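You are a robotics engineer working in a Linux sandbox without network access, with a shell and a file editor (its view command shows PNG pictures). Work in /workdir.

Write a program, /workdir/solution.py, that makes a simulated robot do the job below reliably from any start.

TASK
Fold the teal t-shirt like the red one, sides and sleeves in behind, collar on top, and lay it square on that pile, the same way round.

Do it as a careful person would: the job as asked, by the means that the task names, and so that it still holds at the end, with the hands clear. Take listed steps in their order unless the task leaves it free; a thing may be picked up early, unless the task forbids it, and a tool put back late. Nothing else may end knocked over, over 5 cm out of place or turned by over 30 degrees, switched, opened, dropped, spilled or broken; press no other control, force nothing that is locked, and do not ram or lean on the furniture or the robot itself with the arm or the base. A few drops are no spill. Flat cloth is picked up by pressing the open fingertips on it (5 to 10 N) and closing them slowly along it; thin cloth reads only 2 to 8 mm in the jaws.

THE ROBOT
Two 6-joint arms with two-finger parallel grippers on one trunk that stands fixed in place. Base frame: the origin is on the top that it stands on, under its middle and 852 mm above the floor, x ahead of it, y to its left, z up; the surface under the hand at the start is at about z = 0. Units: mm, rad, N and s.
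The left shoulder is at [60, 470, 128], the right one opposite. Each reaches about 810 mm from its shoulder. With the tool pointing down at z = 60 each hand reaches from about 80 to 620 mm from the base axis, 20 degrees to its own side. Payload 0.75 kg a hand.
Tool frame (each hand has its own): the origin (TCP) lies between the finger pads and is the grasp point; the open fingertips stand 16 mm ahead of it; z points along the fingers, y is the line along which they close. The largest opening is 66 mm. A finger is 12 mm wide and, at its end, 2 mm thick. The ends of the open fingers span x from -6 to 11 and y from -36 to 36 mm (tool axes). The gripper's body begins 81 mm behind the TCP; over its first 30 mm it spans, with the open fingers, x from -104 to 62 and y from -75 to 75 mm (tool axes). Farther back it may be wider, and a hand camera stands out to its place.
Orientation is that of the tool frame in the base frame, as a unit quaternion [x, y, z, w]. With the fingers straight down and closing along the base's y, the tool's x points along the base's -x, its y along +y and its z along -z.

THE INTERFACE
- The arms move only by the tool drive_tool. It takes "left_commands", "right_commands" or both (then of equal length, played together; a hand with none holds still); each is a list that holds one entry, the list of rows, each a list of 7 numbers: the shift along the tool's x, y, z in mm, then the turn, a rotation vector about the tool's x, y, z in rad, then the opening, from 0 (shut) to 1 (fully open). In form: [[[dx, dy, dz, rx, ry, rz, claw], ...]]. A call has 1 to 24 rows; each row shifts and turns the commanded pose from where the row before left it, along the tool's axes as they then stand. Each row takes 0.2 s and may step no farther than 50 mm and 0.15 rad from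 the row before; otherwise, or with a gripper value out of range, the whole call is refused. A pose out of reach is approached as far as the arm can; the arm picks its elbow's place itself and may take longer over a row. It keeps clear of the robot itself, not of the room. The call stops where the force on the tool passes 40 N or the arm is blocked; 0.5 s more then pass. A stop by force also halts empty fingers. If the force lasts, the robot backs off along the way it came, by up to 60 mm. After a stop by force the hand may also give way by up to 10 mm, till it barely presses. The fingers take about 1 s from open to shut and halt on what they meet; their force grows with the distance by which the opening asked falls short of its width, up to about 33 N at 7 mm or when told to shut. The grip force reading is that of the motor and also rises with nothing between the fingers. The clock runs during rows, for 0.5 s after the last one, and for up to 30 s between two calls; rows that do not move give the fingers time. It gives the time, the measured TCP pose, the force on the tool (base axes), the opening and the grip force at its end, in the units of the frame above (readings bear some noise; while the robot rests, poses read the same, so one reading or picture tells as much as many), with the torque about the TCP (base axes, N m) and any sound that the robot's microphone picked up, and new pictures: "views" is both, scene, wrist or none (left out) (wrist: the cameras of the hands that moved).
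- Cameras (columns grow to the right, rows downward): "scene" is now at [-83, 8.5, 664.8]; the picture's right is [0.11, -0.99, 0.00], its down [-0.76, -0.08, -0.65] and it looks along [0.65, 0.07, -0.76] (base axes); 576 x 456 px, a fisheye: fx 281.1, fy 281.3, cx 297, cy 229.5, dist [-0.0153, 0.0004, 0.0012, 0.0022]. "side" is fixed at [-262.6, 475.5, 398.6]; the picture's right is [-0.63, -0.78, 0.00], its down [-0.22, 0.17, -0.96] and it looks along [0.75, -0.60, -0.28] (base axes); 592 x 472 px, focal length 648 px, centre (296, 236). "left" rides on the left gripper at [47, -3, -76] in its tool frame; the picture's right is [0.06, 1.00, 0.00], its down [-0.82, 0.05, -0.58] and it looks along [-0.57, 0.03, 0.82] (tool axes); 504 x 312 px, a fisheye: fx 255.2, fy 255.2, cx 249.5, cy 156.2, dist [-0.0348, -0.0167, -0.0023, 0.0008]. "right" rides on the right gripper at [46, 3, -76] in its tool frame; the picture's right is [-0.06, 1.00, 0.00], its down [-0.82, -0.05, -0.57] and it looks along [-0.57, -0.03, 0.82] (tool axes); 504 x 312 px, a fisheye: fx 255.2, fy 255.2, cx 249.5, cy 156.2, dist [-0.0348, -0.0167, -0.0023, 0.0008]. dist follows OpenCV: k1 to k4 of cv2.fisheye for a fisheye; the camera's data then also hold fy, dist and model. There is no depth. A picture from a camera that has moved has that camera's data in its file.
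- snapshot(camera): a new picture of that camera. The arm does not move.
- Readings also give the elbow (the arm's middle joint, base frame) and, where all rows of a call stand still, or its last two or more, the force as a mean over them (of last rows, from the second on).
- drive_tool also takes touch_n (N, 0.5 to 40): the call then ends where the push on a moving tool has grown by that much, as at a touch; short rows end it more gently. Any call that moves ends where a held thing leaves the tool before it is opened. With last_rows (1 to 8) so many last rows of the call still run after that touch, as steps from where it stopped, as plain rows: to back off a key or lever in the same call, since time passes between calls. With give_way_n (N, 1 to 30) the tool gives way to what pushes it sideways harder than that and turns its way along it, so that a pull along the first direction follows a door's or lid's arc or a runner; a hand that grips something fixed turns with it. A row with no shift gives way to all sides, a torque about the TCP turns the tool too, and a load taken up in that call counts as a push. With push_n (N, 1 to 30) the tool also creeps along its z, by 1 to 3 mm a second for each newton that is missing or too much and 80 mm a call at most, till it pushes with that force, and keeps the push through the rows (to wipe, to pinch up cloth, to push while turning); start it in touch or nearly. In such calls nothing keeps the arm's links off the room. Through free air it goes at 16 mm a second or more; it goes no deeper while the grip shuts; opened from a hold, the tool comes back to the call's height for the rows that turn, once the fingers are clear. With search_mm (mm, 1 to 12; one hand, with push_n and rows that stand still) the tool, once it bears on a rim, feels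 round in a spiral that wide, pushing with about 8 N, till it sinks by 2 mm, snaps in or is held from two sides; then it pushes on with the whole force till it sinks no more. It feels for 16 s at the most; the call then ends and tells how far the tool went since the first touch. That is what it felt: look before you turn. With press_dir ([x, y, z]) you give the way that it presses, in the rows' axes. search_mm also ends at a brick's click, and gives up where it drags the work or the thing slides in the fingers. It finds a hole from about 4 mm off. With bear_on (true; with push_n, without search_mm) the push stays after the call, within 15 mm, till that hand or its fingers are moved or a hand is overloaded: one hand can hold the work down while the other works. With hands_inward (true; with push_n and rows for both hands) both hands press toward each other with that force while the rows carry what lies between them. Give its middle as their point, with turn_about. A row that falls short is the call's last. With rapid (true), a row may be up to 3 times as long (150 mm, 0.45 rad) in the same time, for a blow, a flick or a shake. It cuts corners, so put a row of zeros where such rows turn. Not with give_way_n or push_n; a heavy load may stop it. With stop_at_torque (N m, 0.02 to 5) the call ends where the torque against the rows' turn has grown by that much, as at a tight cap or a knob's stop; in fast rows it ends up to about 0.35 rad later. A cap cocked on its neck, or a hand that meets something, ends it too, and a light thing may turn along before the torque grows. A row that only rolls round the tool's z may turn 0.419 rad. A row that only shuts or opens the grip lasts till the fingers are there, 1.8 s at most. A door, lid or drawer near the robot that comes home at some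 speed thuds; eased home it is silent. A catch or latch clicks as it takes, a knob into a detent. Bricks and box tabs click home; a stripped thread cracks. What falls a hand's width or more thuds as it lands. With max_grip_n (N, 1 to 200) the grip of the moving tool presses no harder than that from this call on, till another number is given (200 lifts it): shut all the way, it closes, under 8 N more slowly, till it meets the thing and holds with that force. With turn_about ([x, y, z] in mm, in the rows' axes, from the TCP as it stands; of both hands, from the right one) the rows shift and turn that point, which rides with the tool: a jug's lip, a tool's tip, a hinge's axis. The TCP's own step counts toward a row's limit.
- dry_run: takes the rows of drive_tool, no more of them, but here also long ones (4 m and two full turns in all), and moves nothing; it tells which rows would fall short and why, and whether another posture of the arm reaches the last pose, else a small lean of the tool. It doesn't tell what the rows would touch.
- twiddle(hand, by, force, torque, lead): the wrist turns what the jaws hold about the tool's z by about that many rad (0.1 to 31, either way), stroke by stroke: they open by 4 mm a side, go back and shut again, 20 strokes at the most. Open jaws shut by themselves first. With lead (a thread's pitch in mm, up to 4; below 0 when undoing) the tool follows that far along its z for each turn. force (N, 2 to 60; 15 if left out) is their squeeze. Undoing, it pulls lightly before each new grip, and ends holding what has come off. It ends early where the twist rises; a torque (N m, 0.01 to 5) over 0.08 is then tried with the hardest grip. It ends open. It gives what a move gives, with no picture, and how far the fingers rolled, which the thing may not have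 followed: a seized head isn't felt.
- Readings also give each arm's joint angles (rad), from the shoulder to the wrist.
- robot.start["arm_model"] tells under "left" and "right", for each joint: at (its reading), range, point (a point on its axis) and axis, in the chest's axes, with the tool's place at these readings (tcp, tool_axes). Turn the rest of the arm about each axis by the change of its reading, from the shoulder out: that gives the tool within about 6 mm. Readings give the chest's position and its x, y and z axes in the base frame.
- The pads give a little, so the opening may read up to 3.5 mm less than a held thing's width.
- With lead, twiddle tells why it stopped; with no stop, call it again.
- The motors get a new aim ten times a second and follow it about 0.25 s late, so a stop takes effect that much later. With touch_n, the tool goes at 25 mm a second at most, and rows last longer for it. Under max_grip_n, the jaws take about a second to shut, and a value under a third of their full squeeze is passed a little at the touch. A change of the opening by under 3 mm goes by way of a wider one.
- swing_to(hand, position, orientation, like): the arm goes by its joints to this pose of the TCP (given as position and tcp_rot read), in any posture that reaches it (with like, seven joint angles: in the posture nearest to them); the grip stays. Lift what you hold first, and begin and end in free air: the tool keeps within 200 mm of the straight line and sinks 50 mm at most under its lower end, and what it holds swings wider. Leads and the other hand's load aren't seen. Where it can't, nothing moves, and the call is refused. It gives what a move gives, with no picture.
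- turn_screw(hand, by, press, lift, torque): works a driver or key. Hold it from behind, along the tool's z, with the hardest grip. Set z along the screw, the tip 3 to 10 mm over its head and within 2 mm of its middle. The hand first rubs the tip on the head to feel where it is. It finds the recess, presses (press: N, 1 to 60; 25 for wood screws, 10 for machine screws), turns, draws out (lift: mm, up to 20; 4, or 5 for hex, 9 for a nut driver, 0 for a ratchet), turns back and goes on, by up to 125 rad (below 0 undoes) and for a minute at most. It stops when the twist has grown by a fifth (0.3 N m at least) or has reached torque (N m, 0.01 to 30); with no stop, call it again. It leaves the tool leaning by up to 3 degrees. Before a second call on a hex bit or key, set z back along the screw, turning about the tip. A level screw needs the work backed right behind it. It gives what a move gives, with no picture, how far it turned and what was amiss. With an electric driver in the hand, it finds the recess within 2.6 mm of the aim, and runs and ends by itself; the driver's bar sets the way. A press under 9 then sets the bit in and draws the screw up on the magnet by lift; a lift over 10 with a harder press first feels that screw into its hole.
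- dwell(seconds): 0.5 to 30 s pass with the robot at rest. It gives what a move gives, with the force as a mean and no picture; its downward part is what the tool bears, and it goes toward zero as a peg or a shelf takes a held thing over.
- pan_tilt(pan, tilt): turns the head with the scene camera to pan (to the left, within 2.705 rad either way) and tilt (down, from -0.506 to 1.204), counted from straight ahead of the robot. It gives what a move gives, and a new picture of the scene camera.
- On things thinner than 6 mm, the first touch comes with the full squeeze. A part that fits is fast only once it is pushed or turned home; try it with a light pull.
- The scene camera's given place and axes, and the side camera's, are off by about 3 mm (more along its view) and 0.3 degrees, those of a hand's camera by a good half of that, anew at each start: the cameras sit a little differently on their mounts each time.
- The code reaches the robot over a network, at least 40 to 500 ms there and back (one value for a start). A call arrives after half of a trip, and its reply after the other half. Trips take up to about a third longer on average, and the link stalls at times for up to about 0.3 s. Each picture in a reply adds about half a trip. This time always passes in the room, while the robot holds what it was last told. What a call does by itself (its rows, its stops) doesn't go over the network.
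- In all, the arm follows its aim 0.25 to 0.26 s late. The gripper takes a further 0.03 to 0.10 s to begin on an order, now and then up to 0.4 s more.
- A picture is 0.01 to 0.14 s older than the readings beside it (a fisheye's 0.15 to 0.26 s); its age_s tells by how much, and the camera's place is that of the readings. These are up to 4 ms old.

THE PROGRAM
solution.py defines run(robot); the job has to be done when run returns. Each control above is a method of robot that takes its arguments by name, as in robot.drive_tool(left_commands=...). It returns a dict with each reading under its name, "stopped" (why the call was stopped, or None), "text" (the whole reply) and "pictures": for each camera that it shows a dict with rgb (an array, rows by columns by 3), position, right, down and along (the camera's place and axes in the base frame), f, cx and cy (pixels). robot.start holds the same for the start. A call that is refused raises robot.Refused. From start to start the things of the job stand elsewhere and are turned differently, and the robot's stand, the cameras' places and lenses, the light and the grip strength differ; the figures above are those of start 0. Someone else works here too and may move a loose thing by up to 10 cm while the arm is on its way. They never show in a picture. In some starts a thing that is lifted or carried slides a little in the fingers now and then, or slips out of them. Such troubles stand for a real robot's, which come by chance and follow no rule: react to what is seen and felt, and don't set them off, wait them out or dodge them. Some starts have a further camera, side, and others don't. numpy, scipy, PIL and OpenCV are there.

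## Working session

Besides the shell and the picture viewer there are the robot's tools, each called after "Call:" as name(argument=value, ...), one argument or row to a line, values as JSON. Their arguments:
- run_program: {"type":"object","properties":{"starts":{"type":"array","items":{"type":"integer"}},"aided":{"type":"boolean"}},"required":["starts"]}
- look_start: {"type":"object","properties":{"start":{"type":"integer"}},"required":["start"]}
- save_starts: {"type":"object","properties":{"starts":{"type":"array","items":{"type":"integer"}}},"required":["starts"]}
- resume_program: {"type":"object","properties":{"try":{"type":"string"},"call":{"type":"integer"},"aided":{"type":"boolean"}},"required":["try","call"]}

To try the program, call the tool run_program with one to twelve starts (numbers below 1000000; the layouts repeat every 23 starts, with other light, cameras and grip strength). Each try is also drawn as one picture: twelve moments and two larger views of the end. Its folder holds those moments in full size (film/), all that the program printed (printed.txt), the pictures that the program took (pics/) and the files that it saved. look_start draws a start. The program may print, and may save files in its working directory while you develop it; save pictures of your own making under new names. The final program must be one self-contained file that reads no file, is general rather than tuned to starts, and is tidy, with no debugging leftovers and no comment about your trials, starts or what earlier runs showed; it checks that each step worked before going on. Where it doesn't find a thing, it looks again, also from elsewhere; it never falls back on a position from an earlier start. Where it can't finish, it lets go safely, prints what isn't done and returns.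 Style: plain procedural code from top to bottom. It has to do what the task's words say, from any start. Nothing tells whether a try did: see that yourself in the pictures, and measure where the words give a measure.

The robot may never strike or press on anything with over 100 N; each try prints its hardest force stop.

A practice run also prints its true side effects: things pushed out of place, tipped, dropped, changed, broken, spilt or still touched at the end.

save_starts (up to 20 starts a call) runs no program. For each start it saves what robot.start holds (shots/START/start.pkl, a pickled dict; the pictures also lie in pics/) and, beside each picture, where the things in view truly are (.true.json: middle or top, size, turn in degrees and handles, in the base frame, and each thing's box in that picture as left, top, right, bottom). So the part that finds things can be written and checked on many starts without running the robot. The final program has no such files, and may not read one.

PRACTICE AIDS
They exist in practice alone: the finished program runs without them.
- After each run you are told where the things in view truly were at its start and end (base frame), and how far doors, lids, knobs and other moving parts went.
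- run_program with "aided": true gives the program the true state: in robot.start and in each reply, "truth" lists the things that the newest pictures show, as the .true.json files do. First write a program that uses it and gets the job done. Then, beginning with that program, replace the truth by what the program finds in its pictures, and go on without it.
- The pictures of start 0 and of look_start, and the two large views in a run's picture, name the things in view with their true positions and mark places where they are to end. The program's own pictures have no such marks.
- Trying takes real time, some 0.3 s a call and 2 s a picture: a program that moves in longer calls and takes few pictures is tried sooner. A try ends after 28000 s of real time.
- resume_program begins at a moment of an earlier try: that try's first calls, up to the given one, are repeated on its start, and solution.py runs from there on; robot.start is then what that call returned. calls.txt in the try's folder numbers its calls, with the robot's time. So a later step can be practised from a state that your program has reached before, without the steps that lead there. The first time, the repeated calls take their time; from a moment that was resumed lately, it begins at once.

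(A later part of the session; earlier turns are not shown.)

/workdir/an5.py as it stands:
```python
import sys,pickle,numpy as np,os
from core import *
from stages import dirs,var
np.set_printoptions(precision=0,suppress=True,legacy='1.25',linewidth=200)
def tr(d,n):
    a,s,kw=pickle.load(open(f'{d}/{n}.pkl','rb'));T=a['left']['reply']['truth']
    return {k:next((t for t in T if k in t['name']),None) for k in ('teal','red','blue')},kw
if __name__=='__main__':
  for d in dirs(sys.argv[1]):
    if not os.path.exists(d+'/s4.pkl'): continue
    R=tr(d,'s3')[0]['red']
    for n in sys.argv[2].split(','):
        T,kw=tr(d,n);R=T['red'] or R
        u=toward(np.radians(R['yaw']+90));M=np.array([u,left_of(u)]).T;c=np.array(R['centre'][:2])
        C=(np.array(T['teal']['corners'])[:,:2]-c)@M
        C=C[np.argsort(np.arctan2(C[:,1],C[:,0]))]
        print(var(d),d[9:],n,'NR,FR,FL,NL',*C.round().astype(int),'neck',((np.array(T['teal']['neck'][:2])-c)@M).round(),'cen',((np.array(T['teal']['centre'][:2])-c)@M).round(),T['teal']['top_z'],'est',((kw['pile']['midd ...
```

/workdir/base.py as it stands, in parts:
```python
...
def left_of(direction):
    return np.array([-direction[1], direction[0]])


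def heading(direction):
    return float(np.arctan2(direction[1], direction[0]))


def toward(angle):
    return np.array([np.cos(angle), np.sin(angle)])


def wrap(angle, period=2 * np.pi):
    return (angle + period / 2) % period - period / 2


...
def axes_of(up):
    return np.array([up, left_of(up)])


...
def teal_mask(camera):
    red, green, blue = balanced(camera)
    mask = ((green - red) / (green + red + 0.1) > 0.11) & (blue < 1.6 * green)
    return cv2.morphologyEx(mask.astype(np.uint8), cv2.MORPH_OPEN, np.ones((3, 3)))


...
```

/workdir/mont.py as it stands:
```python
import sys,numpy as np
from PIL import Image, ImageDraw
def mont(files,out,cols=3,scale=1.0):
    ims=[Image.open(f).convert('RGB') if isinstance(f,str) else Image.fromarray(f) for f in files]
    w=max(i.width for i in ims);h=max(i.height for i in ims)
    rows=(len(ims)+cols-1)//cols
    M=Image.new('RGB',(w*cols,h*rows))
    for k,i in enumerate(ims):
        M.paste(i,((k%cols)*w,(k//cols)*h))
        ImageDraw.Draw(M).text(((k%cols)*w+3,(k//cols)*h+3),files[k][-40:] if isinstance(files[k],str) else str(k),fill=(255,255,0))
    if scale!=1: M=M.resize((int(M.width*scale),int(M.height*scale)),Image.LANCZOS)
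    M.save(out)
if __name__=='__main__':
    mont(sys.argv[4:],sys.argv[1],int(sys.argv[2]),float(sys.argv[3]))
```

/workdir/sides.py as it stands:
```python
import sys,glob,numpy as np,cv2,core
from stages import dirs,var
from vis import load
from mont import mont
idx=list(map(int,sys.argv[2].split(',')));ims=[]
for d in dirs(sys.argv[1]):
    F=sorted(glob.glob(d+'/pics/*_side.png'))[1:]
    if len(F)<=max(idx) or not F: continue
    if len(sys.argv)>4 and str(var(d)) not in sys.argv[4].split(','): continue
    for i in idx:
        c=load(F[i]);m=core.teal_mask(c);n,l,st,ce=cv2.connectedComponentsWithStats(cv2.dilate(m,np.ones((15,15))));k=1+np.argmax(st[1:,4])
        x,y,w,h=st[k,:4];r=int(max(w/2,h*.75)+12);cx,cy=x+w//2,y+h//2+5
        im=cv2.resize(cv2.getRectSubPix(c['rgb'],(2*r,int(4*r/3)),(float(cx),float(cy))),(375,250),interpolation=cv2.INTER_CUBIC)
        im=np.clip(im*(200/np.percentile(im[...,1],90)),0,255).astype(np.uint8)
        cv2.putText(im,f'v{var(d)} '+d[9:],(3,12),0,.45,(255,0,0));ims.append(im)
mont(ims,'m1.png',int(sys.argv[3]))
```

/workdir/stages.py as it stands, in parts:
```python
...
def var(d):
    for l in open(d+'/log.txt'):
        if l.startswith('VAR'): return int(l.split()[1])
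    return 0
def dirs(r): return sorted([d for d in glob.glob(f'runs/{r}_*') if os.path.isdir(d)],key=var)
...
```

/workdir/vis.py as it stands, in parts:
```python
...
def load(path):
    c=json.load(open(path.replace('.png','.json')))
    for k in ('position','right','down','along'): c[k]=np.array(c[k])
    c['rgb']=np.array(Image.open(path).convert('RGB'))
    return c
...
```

View /workdir/runs/013_start4/film.png

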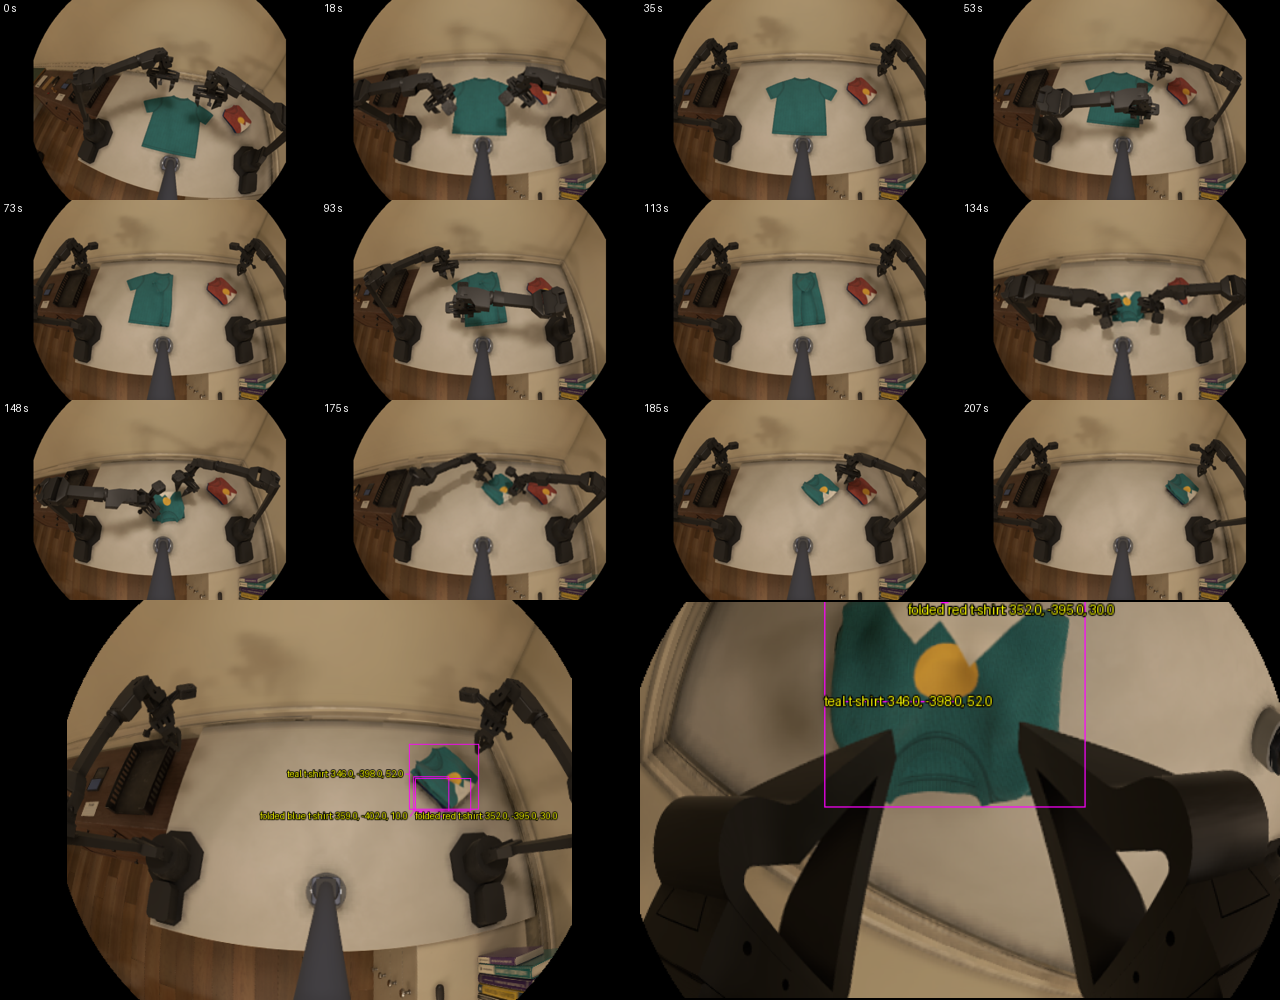

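```bash
cd /workdir && python3 sides.py 013 0,1 4
```

```text
Traceback (most recent call last):
  File "/workdir/sides.py", line 11, in <module>
    c=load(F[i]);m=core.teal_mask(c);n,l,st,ce=cv2.connectedComponentsWithStats(cv2.dilate(m,np.ones((15,15))));k=1+np.argmax(st[1:,4])
                                                                                                                    ~~~~~~~~~^^^^^^^^^^
ValueError: attempt to get argmax of an empty sequence
```

View /workdir/m1.png

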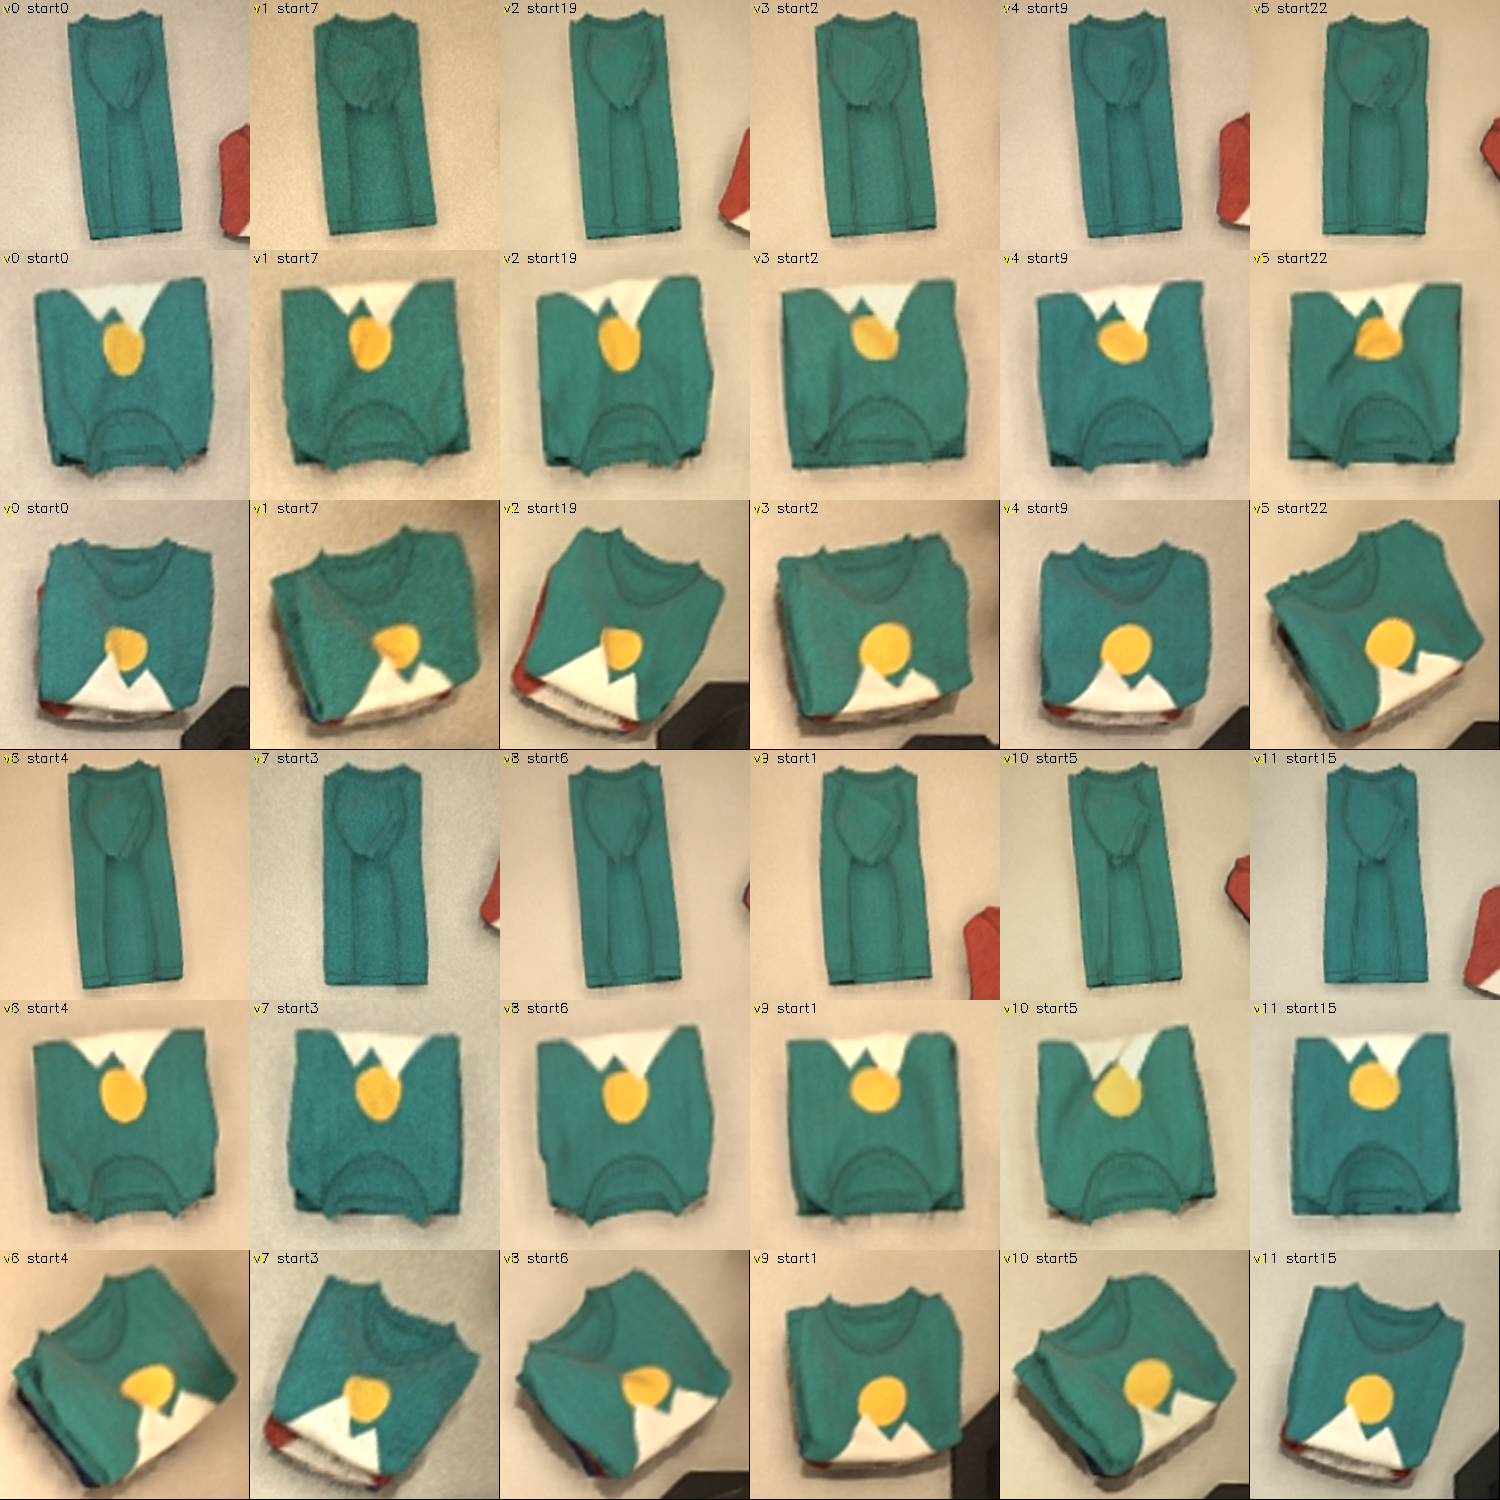

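```bash
cd /workdir && cat > sides.py <<'E'
import sys,glob,numpy as np,cv2,base
from stages import dirs,var
from vis import load
from mont import mont
idx=list(map(int,sys.argv[2].split(',')));ims=[]
for d in dirs(sys.argv[1]):
    F=sorted(glob.glob(d+'/pics/*_side.png'))[1:]
    if len(F)<=max(idx) or not F: continue
    if len(sys.argv)>4 and str(var(d)) not in sys.argv[4].split(','): continue
    for i in idx:
        c=load(F[i]);m=base.teal_mask(c);n,l,st,ce=cv2.connectedComponentsWithStats(cv2.dilate(m,np.ones((15,15))))
        if n<2: ims.append(np.zeros((250,375,3),np.uint8));continue
        k=1+np.argmax(st[1:,4])
        x,y,w,h=st[k,:4];r=int(max(w/2,h*.75)+12);cx,cy=x+w//2,y+h//2+5
        im=cv2.resize(cv2.getRectSubPix(c['rgb'],(2*r,int(4*r/3)),(float(cx),float(cy))),(375,250),interpolation=cv2.INTER_CUBIC)
        im=np.clip(im*(200/np.percentile(im[...,1],90)),0,255).astype(np.uint8)
        cv2.putText(im,f'v{var(d)} '+d[9:],(3,12),0,.45,(255,0,0));ims.append(im)
mont(ims,'m1.png',int(sys.argv[3]))
E
python3 sides.py 013 0,1 4
```

```text
(no output)
```

View /workdir/m1.png

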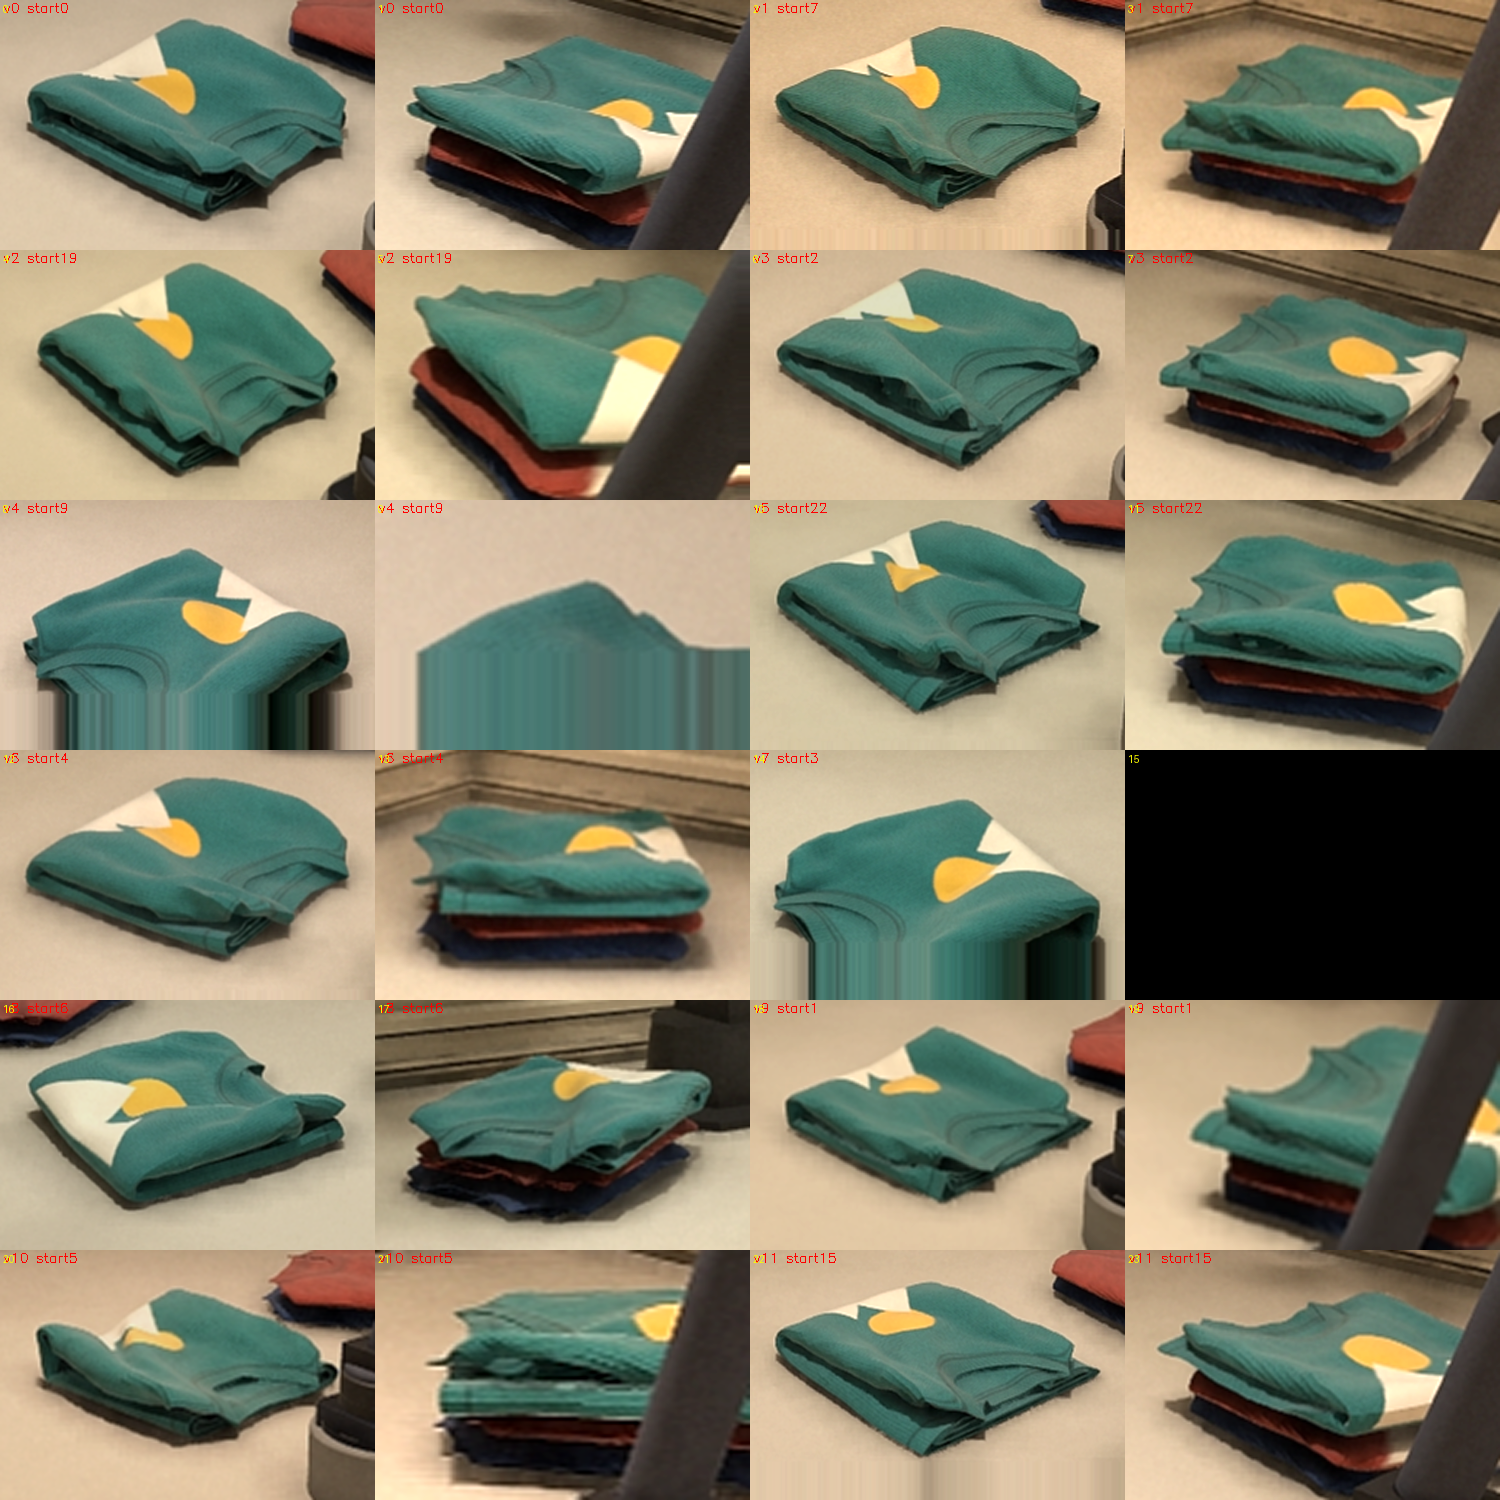

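```bash
cd /workdir && cat base.py task.py dev.py > lib.py && cat > an9.py <<'E'
import sys,pickle,numpy as np,os
import lib
from lib import *
from stages import dirs,var
from an5 import tr
np.set_printoptions(precision=0,suppress=True,legacy='1.25',linewidth=200)
def frame(T,rough):
    C=np.array(T['teal']['corners'])[:,:2];c=C.mean(0);L=(C-c)@axes_of(toward(rough)).T
    C=C[np.argsort(np.arctan2(L[:,1],L[:,0]))]
    NR,FR,FL,NL=C
    return C,heading(FR-NR+FL-NL),heading(-left_of(NL-NR+FL-FR)),heading(FL-NR)
for r in sys.argv[1:]:
  for d in dirs(r):
    if not os.path.exists(d+'/s4.pkl'): continue
    T3,k3=tr(d,'s3');T4,k4=tr(d,'s4');R=T3['red'];h=np.radians(R['yaw']+90)
    pk=k3['pk'];pile=k4['pile']
    C3,a3,b3,d3=frame(T3,heading(pk['up']));C4,a4,b4,d4=frame(T4,h)
    D=lambda x:int(round(np.degrees(wrap(x))))
    bend=heading(pk['middle']-pile['middle'])-heading(pile['up'])-np.arctan2(173,184)
    M=axes_of(toward(h)).T
    print(r,var(d),d[9:].ljust(8),'pile',D(h),'bend',D(bend),'h0',D(heading(pk['up'])-h),'| s3 err',D(a3-heading(pk['up'])),D(b3-heading(pk['up'])),D(d3-heading(pk['up'])),'| end',D(a4-h),D(b4-h),D(d4-h),'cen',(np.array(T4['teal']['centre'][:2])-R['centre'][:2])@M,'| size s3',np.ptp(pk['outline']@axes_of(pk['up']).T,axis=0) if 'outline' in pk else '', round(pk['width']),'s4',np.ptp(k4['pk']['outline']@axes_of(k4['pk']['up']).T,axis=0) if 'outline' in k4.get('pk',{}) else '','pile',np.ptp(pile['outline']@axes_of(pile['up']).T,axis=0) if 'outline' in pile else '')
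E
python3 an9.py 011 012 013; grep -h strip runs/013*/log.txt
```

```text
strip 381.9364746239765 [(79, 83), (83, 85), (83, 82), (84, 83), (82, 82)]
strip 372.03782357033606 [(84, 93), (93, 91), (92, 87), (88, 81), (82, 82)]
strip 373.76059272990136 [(91, 89), (89, 89), (84, 81), (81, 78), (78, 75)]
strip 381.19962630897055 [(86, 81), (87, 84), (86, 81), (86, 81), (84, 81)]
strip 376.5338902927307 [(93, 90), (96, 93), (95, 90), (92, 89), (89, 90)]
strip 374.6476904129901 [(97, 81), (97, 87), (97, 87), (94, 86), (90, 88)]
strip 377.05177633626545 [(88, 90), (90, 89), (90, 83), (89, 81), (90, 80)]
strip 378.2112284517915 [(89, 87), (91, 89), (87, 86), (86, 83), (84, 82)]
strip 372.94885741168235 [(82, 85), (85, 84), (84, 79), (87, 74), (85, 71)]
strip 374.82278967366744 [(88, 78), (87, 81), (85, 80), (86, 78), (83, 76)]
strip 376.4756228457497 [(87, 100), (92, 97), (93, 92), (93, 89), (89, 90)]
strip 377.92518808431095 [(82, 83), (86, 83), (86, 82), (88, 82), (88, 81)]Traceback (most recent call last):
  File "/workdir/an9.py", line 16, in <module>
    pk=k3['pk'];pile=k4['pile']
       ~~^^^^^^
KeyError: 'pk'
```

```bash
cd /workdir && python3 an9.py 012 013; python3 an5.py 011 s4; grep -n -A32 "^def carry\|^def drag" e9.py | head -70
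```

```text
012 1 start3   pile -23 bend 35 h0 54 | s3 err -2 -2 39 | end 5 4 42 cen [ 5. -1.] | size s3 [185. 166.] 159 s4 [174. 194.] pile [187. 175.]
012 3 start21  pile -9 bend 1 h0 4 | s3 err 2 0 40 | end 1 1 40 cen [-4. -7.] | size s3 [183. 158.] 153 s4 [181. 169.] pile [186. 176.]
012 5 start20  pile -11 bend 40 h0 65 | s3 err -1 0 39 | end 0 0 39 cen [ 7. -8.] | size s3 [188. 169.] 165 s4 [177. 176.] pile [186. 177.]
012 6 start4   pile 36 bend 5 h0 6 | s3 err -1 1 41 | end 1 3 43 cen [-6. -5.] | size s3 [188. 170.] 162 s4 [185. 183.] pile [182. 182.]
012 7 start16  pile 36 bend 2 h0 -1 | s3 err -2 1 41 | end -1 3 42 cen [-5. -1.] | size s3 [186. 161.] 157 s4 [184. 175.] pile [183. 182.]
012 9 start0   pile -1 bend 0 h0 8 | s3 err 3 0 40 | end 2 2 41 cen [-15.  -7.] | size s3 [171. 151.] 143 s4 [172. 155.] pile [184. 173.]
013 0 start0   pile -1 bend 0 h0 5 | s3 err -1 0 46 | end -3 -1 43 cen [-5. -4.] | size s3 [184. 189.] 185 s4 [186. 195.] pile [184. 173.]
013 1 start7   pile 12 bend 10 h0 16 | s3 err 5 3 49 | end 5 5 51 cen [-5.  1.] | size s3 [187. 200.] 196 s4 [185. 218.] pile [184. 179.]
013 2 start19  pile -22 bend 23 h0 35 | s3 err -2 1 44 | end -3 -2 40 cen [  1. -11.] | size s3 [185. 189.] 182 s4 [182. 194.] pile [186. 175.]
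013 3 start2   pile 8 bend 12 h0 17 | s3 err 0 0 45 | end 0 1 45 cen [-7. -0.] | size s3 [183. 192.] 189 s4 [182. 207.] pile [184. 178.]
013 4 start9   pile -3 bend 3 h0 7 | s3 err -1 0 45 | end 1 1 46 cen [-3.  3.] | size s3 [176. 190.] 187 s4 [179. 192.] pile [184. 173.]
013 5 start22  pile 30 bend 1 h0 -1 | s3 err -1 1 46 | end -2 0 44 cen [-1.  3.] | size s3 [184. 186.] 182 s4 [188. 203.] pile [183. 179.]
013 6 start4   pile 36 bend 5 h0 4 | s3 err 0 1 47 | end 1 3 48 cen [-7.  1.] | size s3 [189. 193.] 190 s4 [189. 205.] pile [183. 183.]
013 7 start3   pile -23 bend 35 h0 52 | s3 err 4 2 46 | end -1 -3 42 cen [-0. -8.] | size s3 [183. 192.] 187 s4 [179. 199.] pile [187. 175.]
013 8 start6   pile 36 bend 2 h0 2 | s3 err 1 1 45 | end 5 6 50 cen [-9.  9.] | size s3 [187. 188.] 183 s4 [187. 191.] pile [182. 178.]
013 9 start1   pile 4 bend 0 h0 0 | s3 err 1 -1 46 | end 2 1 47 cen [-8. -1.] | size s3 [179. 188.] 185 s4 [182. 194.] pile [184. 174.]
013 10 start5   pile 34 bend 1 h0 6 | s3 err 0 -2 46 | end 6 4 50 cen [-3.  6.] | size s3 [182. 188.] 182 s4 [185. 195.] pile [183. 176.]
013 11 start15  pile -16 bend 10 h0 17 | s3 err 0 0 43 | end 1 2 44 cen [-2. -3.] | size s3 [180. 179.] 177 s4 [182. 180.] pile [184. 174.]
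0 start8 s4 NR,FR,FL,NL [-95 -80] [  68 -104] [96 72] [-80  97] neck [90. -7.] cen [-10.  -3.] 74.0 est [-3. -0.] 1
1 start4 s4 NR,FR,FL,NL [-74 -81] [ 81 -70] [ 66 111] [-108   93] neck [85. 23.] cen [-15.  14.] 78.0 est [ 4. 11.] 1
2 start1 s4 NR,FR,FL,NL [-80 -73] [ 93 -64] [ 85 114] [-92 106] neck [97. 30.] cen [-4. 19.] 77.0 est [17. 18.] -2
3 start3 s4 NR,FR,FL,NL [-86 -84] [ 92 -85] [88 92] [-92  94] neck [84. -3.] cen [-9. -0.] 75.0 est [3. 3.] 0
4 start21 s4 NR,FR,FL,NL [-85 -77] [ 91 -87] [102  87] [-78 100] neck [100.  -3.] cen [1. 4.] 80.0 est [11. 13.] 0
5 start2 s4 NR,FR,FL,NL [-86 -74] [ 79 -81] [83 98] [-92 101] neck [86. 12.] cen [-13.  11.] 74.0 est [2. 7.] 1
6 start16 s4 NR,FR,FL,NL [-71 -86] [104 -53] [ 82 100] [-95 105] neck [82. 24.] cen [-10.  12.] 76.0 est [5. 8.] 1
7 start0 s4 NR,FR,FL,NL [-91 -78] [ 78 -66] [ 70 105] [-103   99] neck [79. 20.] cen [-20.  12.] 71.0 est [3. 3.] 0
8 start10 s4 NR,FR,FL,NL [-83 -73] [ 89 -94] [108  85] [-68 101] neck [101.   3.] cen [3. 5.] 77.0 est [ 6. 12.] 2
9 start20 s4 NR,FR,FL,NL [-83 -88] [ 76 -98] [89 95] [-92  90] neck [89.  4.] cen [-8.  3.] 75.0 est [-0.  1.] 1
10 start19 s4 NR,FR,FL,NL [-92 -90] [ 85 -95] [93 80] [-88  89] neck [ 87. -11.] cen [-9. -5.] 79.0 est [-1.  3.] 1
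11 start17 s4 NR,FR,FL,NL [-85 -52] [ 77 -72] [ 91 123] [-76 120] neck [100.  28.] cen [-1. 31.] 72.0 est [16. 21.] -4
132:def carry(robot,pk,pile):
133-    o,mid,up=pk['outline'],pk['middle'],pk['up'];H=V['H'];h='right'
134-    rot=wrap(heading(pile['up'])-heading(up))
135-    rel=wrap(heading(pile['middle']-80*pile['up']-72*left_of(pile['up'])-arms[h]['shoulder'][:2])-heading(pile['up']))
136-    out=-toward(heading(up)+np.arctan2(pk['width'],pk['length']));d=V['gd'];a=heading(out)+(1 if rel<.73 else -1)*np.pi/2
137-    a=1+wrap(a-1)
138-    e=mid+out*crossing(o,mid,out,5)
139-    pinch(robot,{h:edge_grip(e,out,a,d,14,.2)},25)
140-    G=e-out*d-mid;g0=unit(G);g1=toward(heading(g0)+rot);out=g1
141-    back=40;L=np.linalg.norm(G)+back
142-    A0=mid-g0*back;A1=pile['middle']-g1*(back-10);D=np.linalg.norm(A1-A0)
143-    from scipy.interpolate import CubicHermiteSpline
144-    sp=CubicHermiteSpline([0,1],[A0,A1],[g0*D*.8,g1*D*1.2]);path=[changed(h,height=30)]
145-    for t in np.linspace(0,1,21)[1:]:
146-        g=unit(sp(t,1));z=np.interp(t*D,[0,35,D-100,D],[70,H,H,V['He']])
147-        path.append(in_reach(h,pose(sp(t)+g*(L-max(0,z-62)*.25),z,a+wrap(heading(g)-heading(g0)),0)))
148-    dev_print('PATH',np.array(path)[:,:4].round(2).tolist())
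149-    for n,part in enumerate((path[:15],path[15:18],path[18:])):
150-        seen['scene']=move(robot,{h:part},step=22,rest=1,views='scene')['pictures']['scene'];dev_truth()
151-        dev_save(f'c{n}',pk=pk,pile=pile,tip=fingertips(h))
152-    sw=0.3
153-    move(robot,{h:[changed(h,out*3,54),changed(h,out*12*sw,54,28),changed(h,out*28*sw,66,28),changed(h,out*15*sw,120,28)]},step=15,grip=6)
154-
155-def run(robot):
156-    try: run2(robot)
157-    except Exception as e:
158-        import traceback;dev_print(traceback.format_exc());print(repr(e)[:80])
159-
160-def run2(robot):
161-    k=dev_variant()%12
162-    V.update(seq=0,tilt=.07,hl=0,cd=[18,24][k%2],cs=[28,42][k//2%2],cm=.65,ce=[.25,.4,.5][k//4],co=6,H=125,He=[62,80][k%2],gd=[34,28][k//2%2])
163-    dev_print('VAR',k,V);print(k)
164-    set_up(robot)
```

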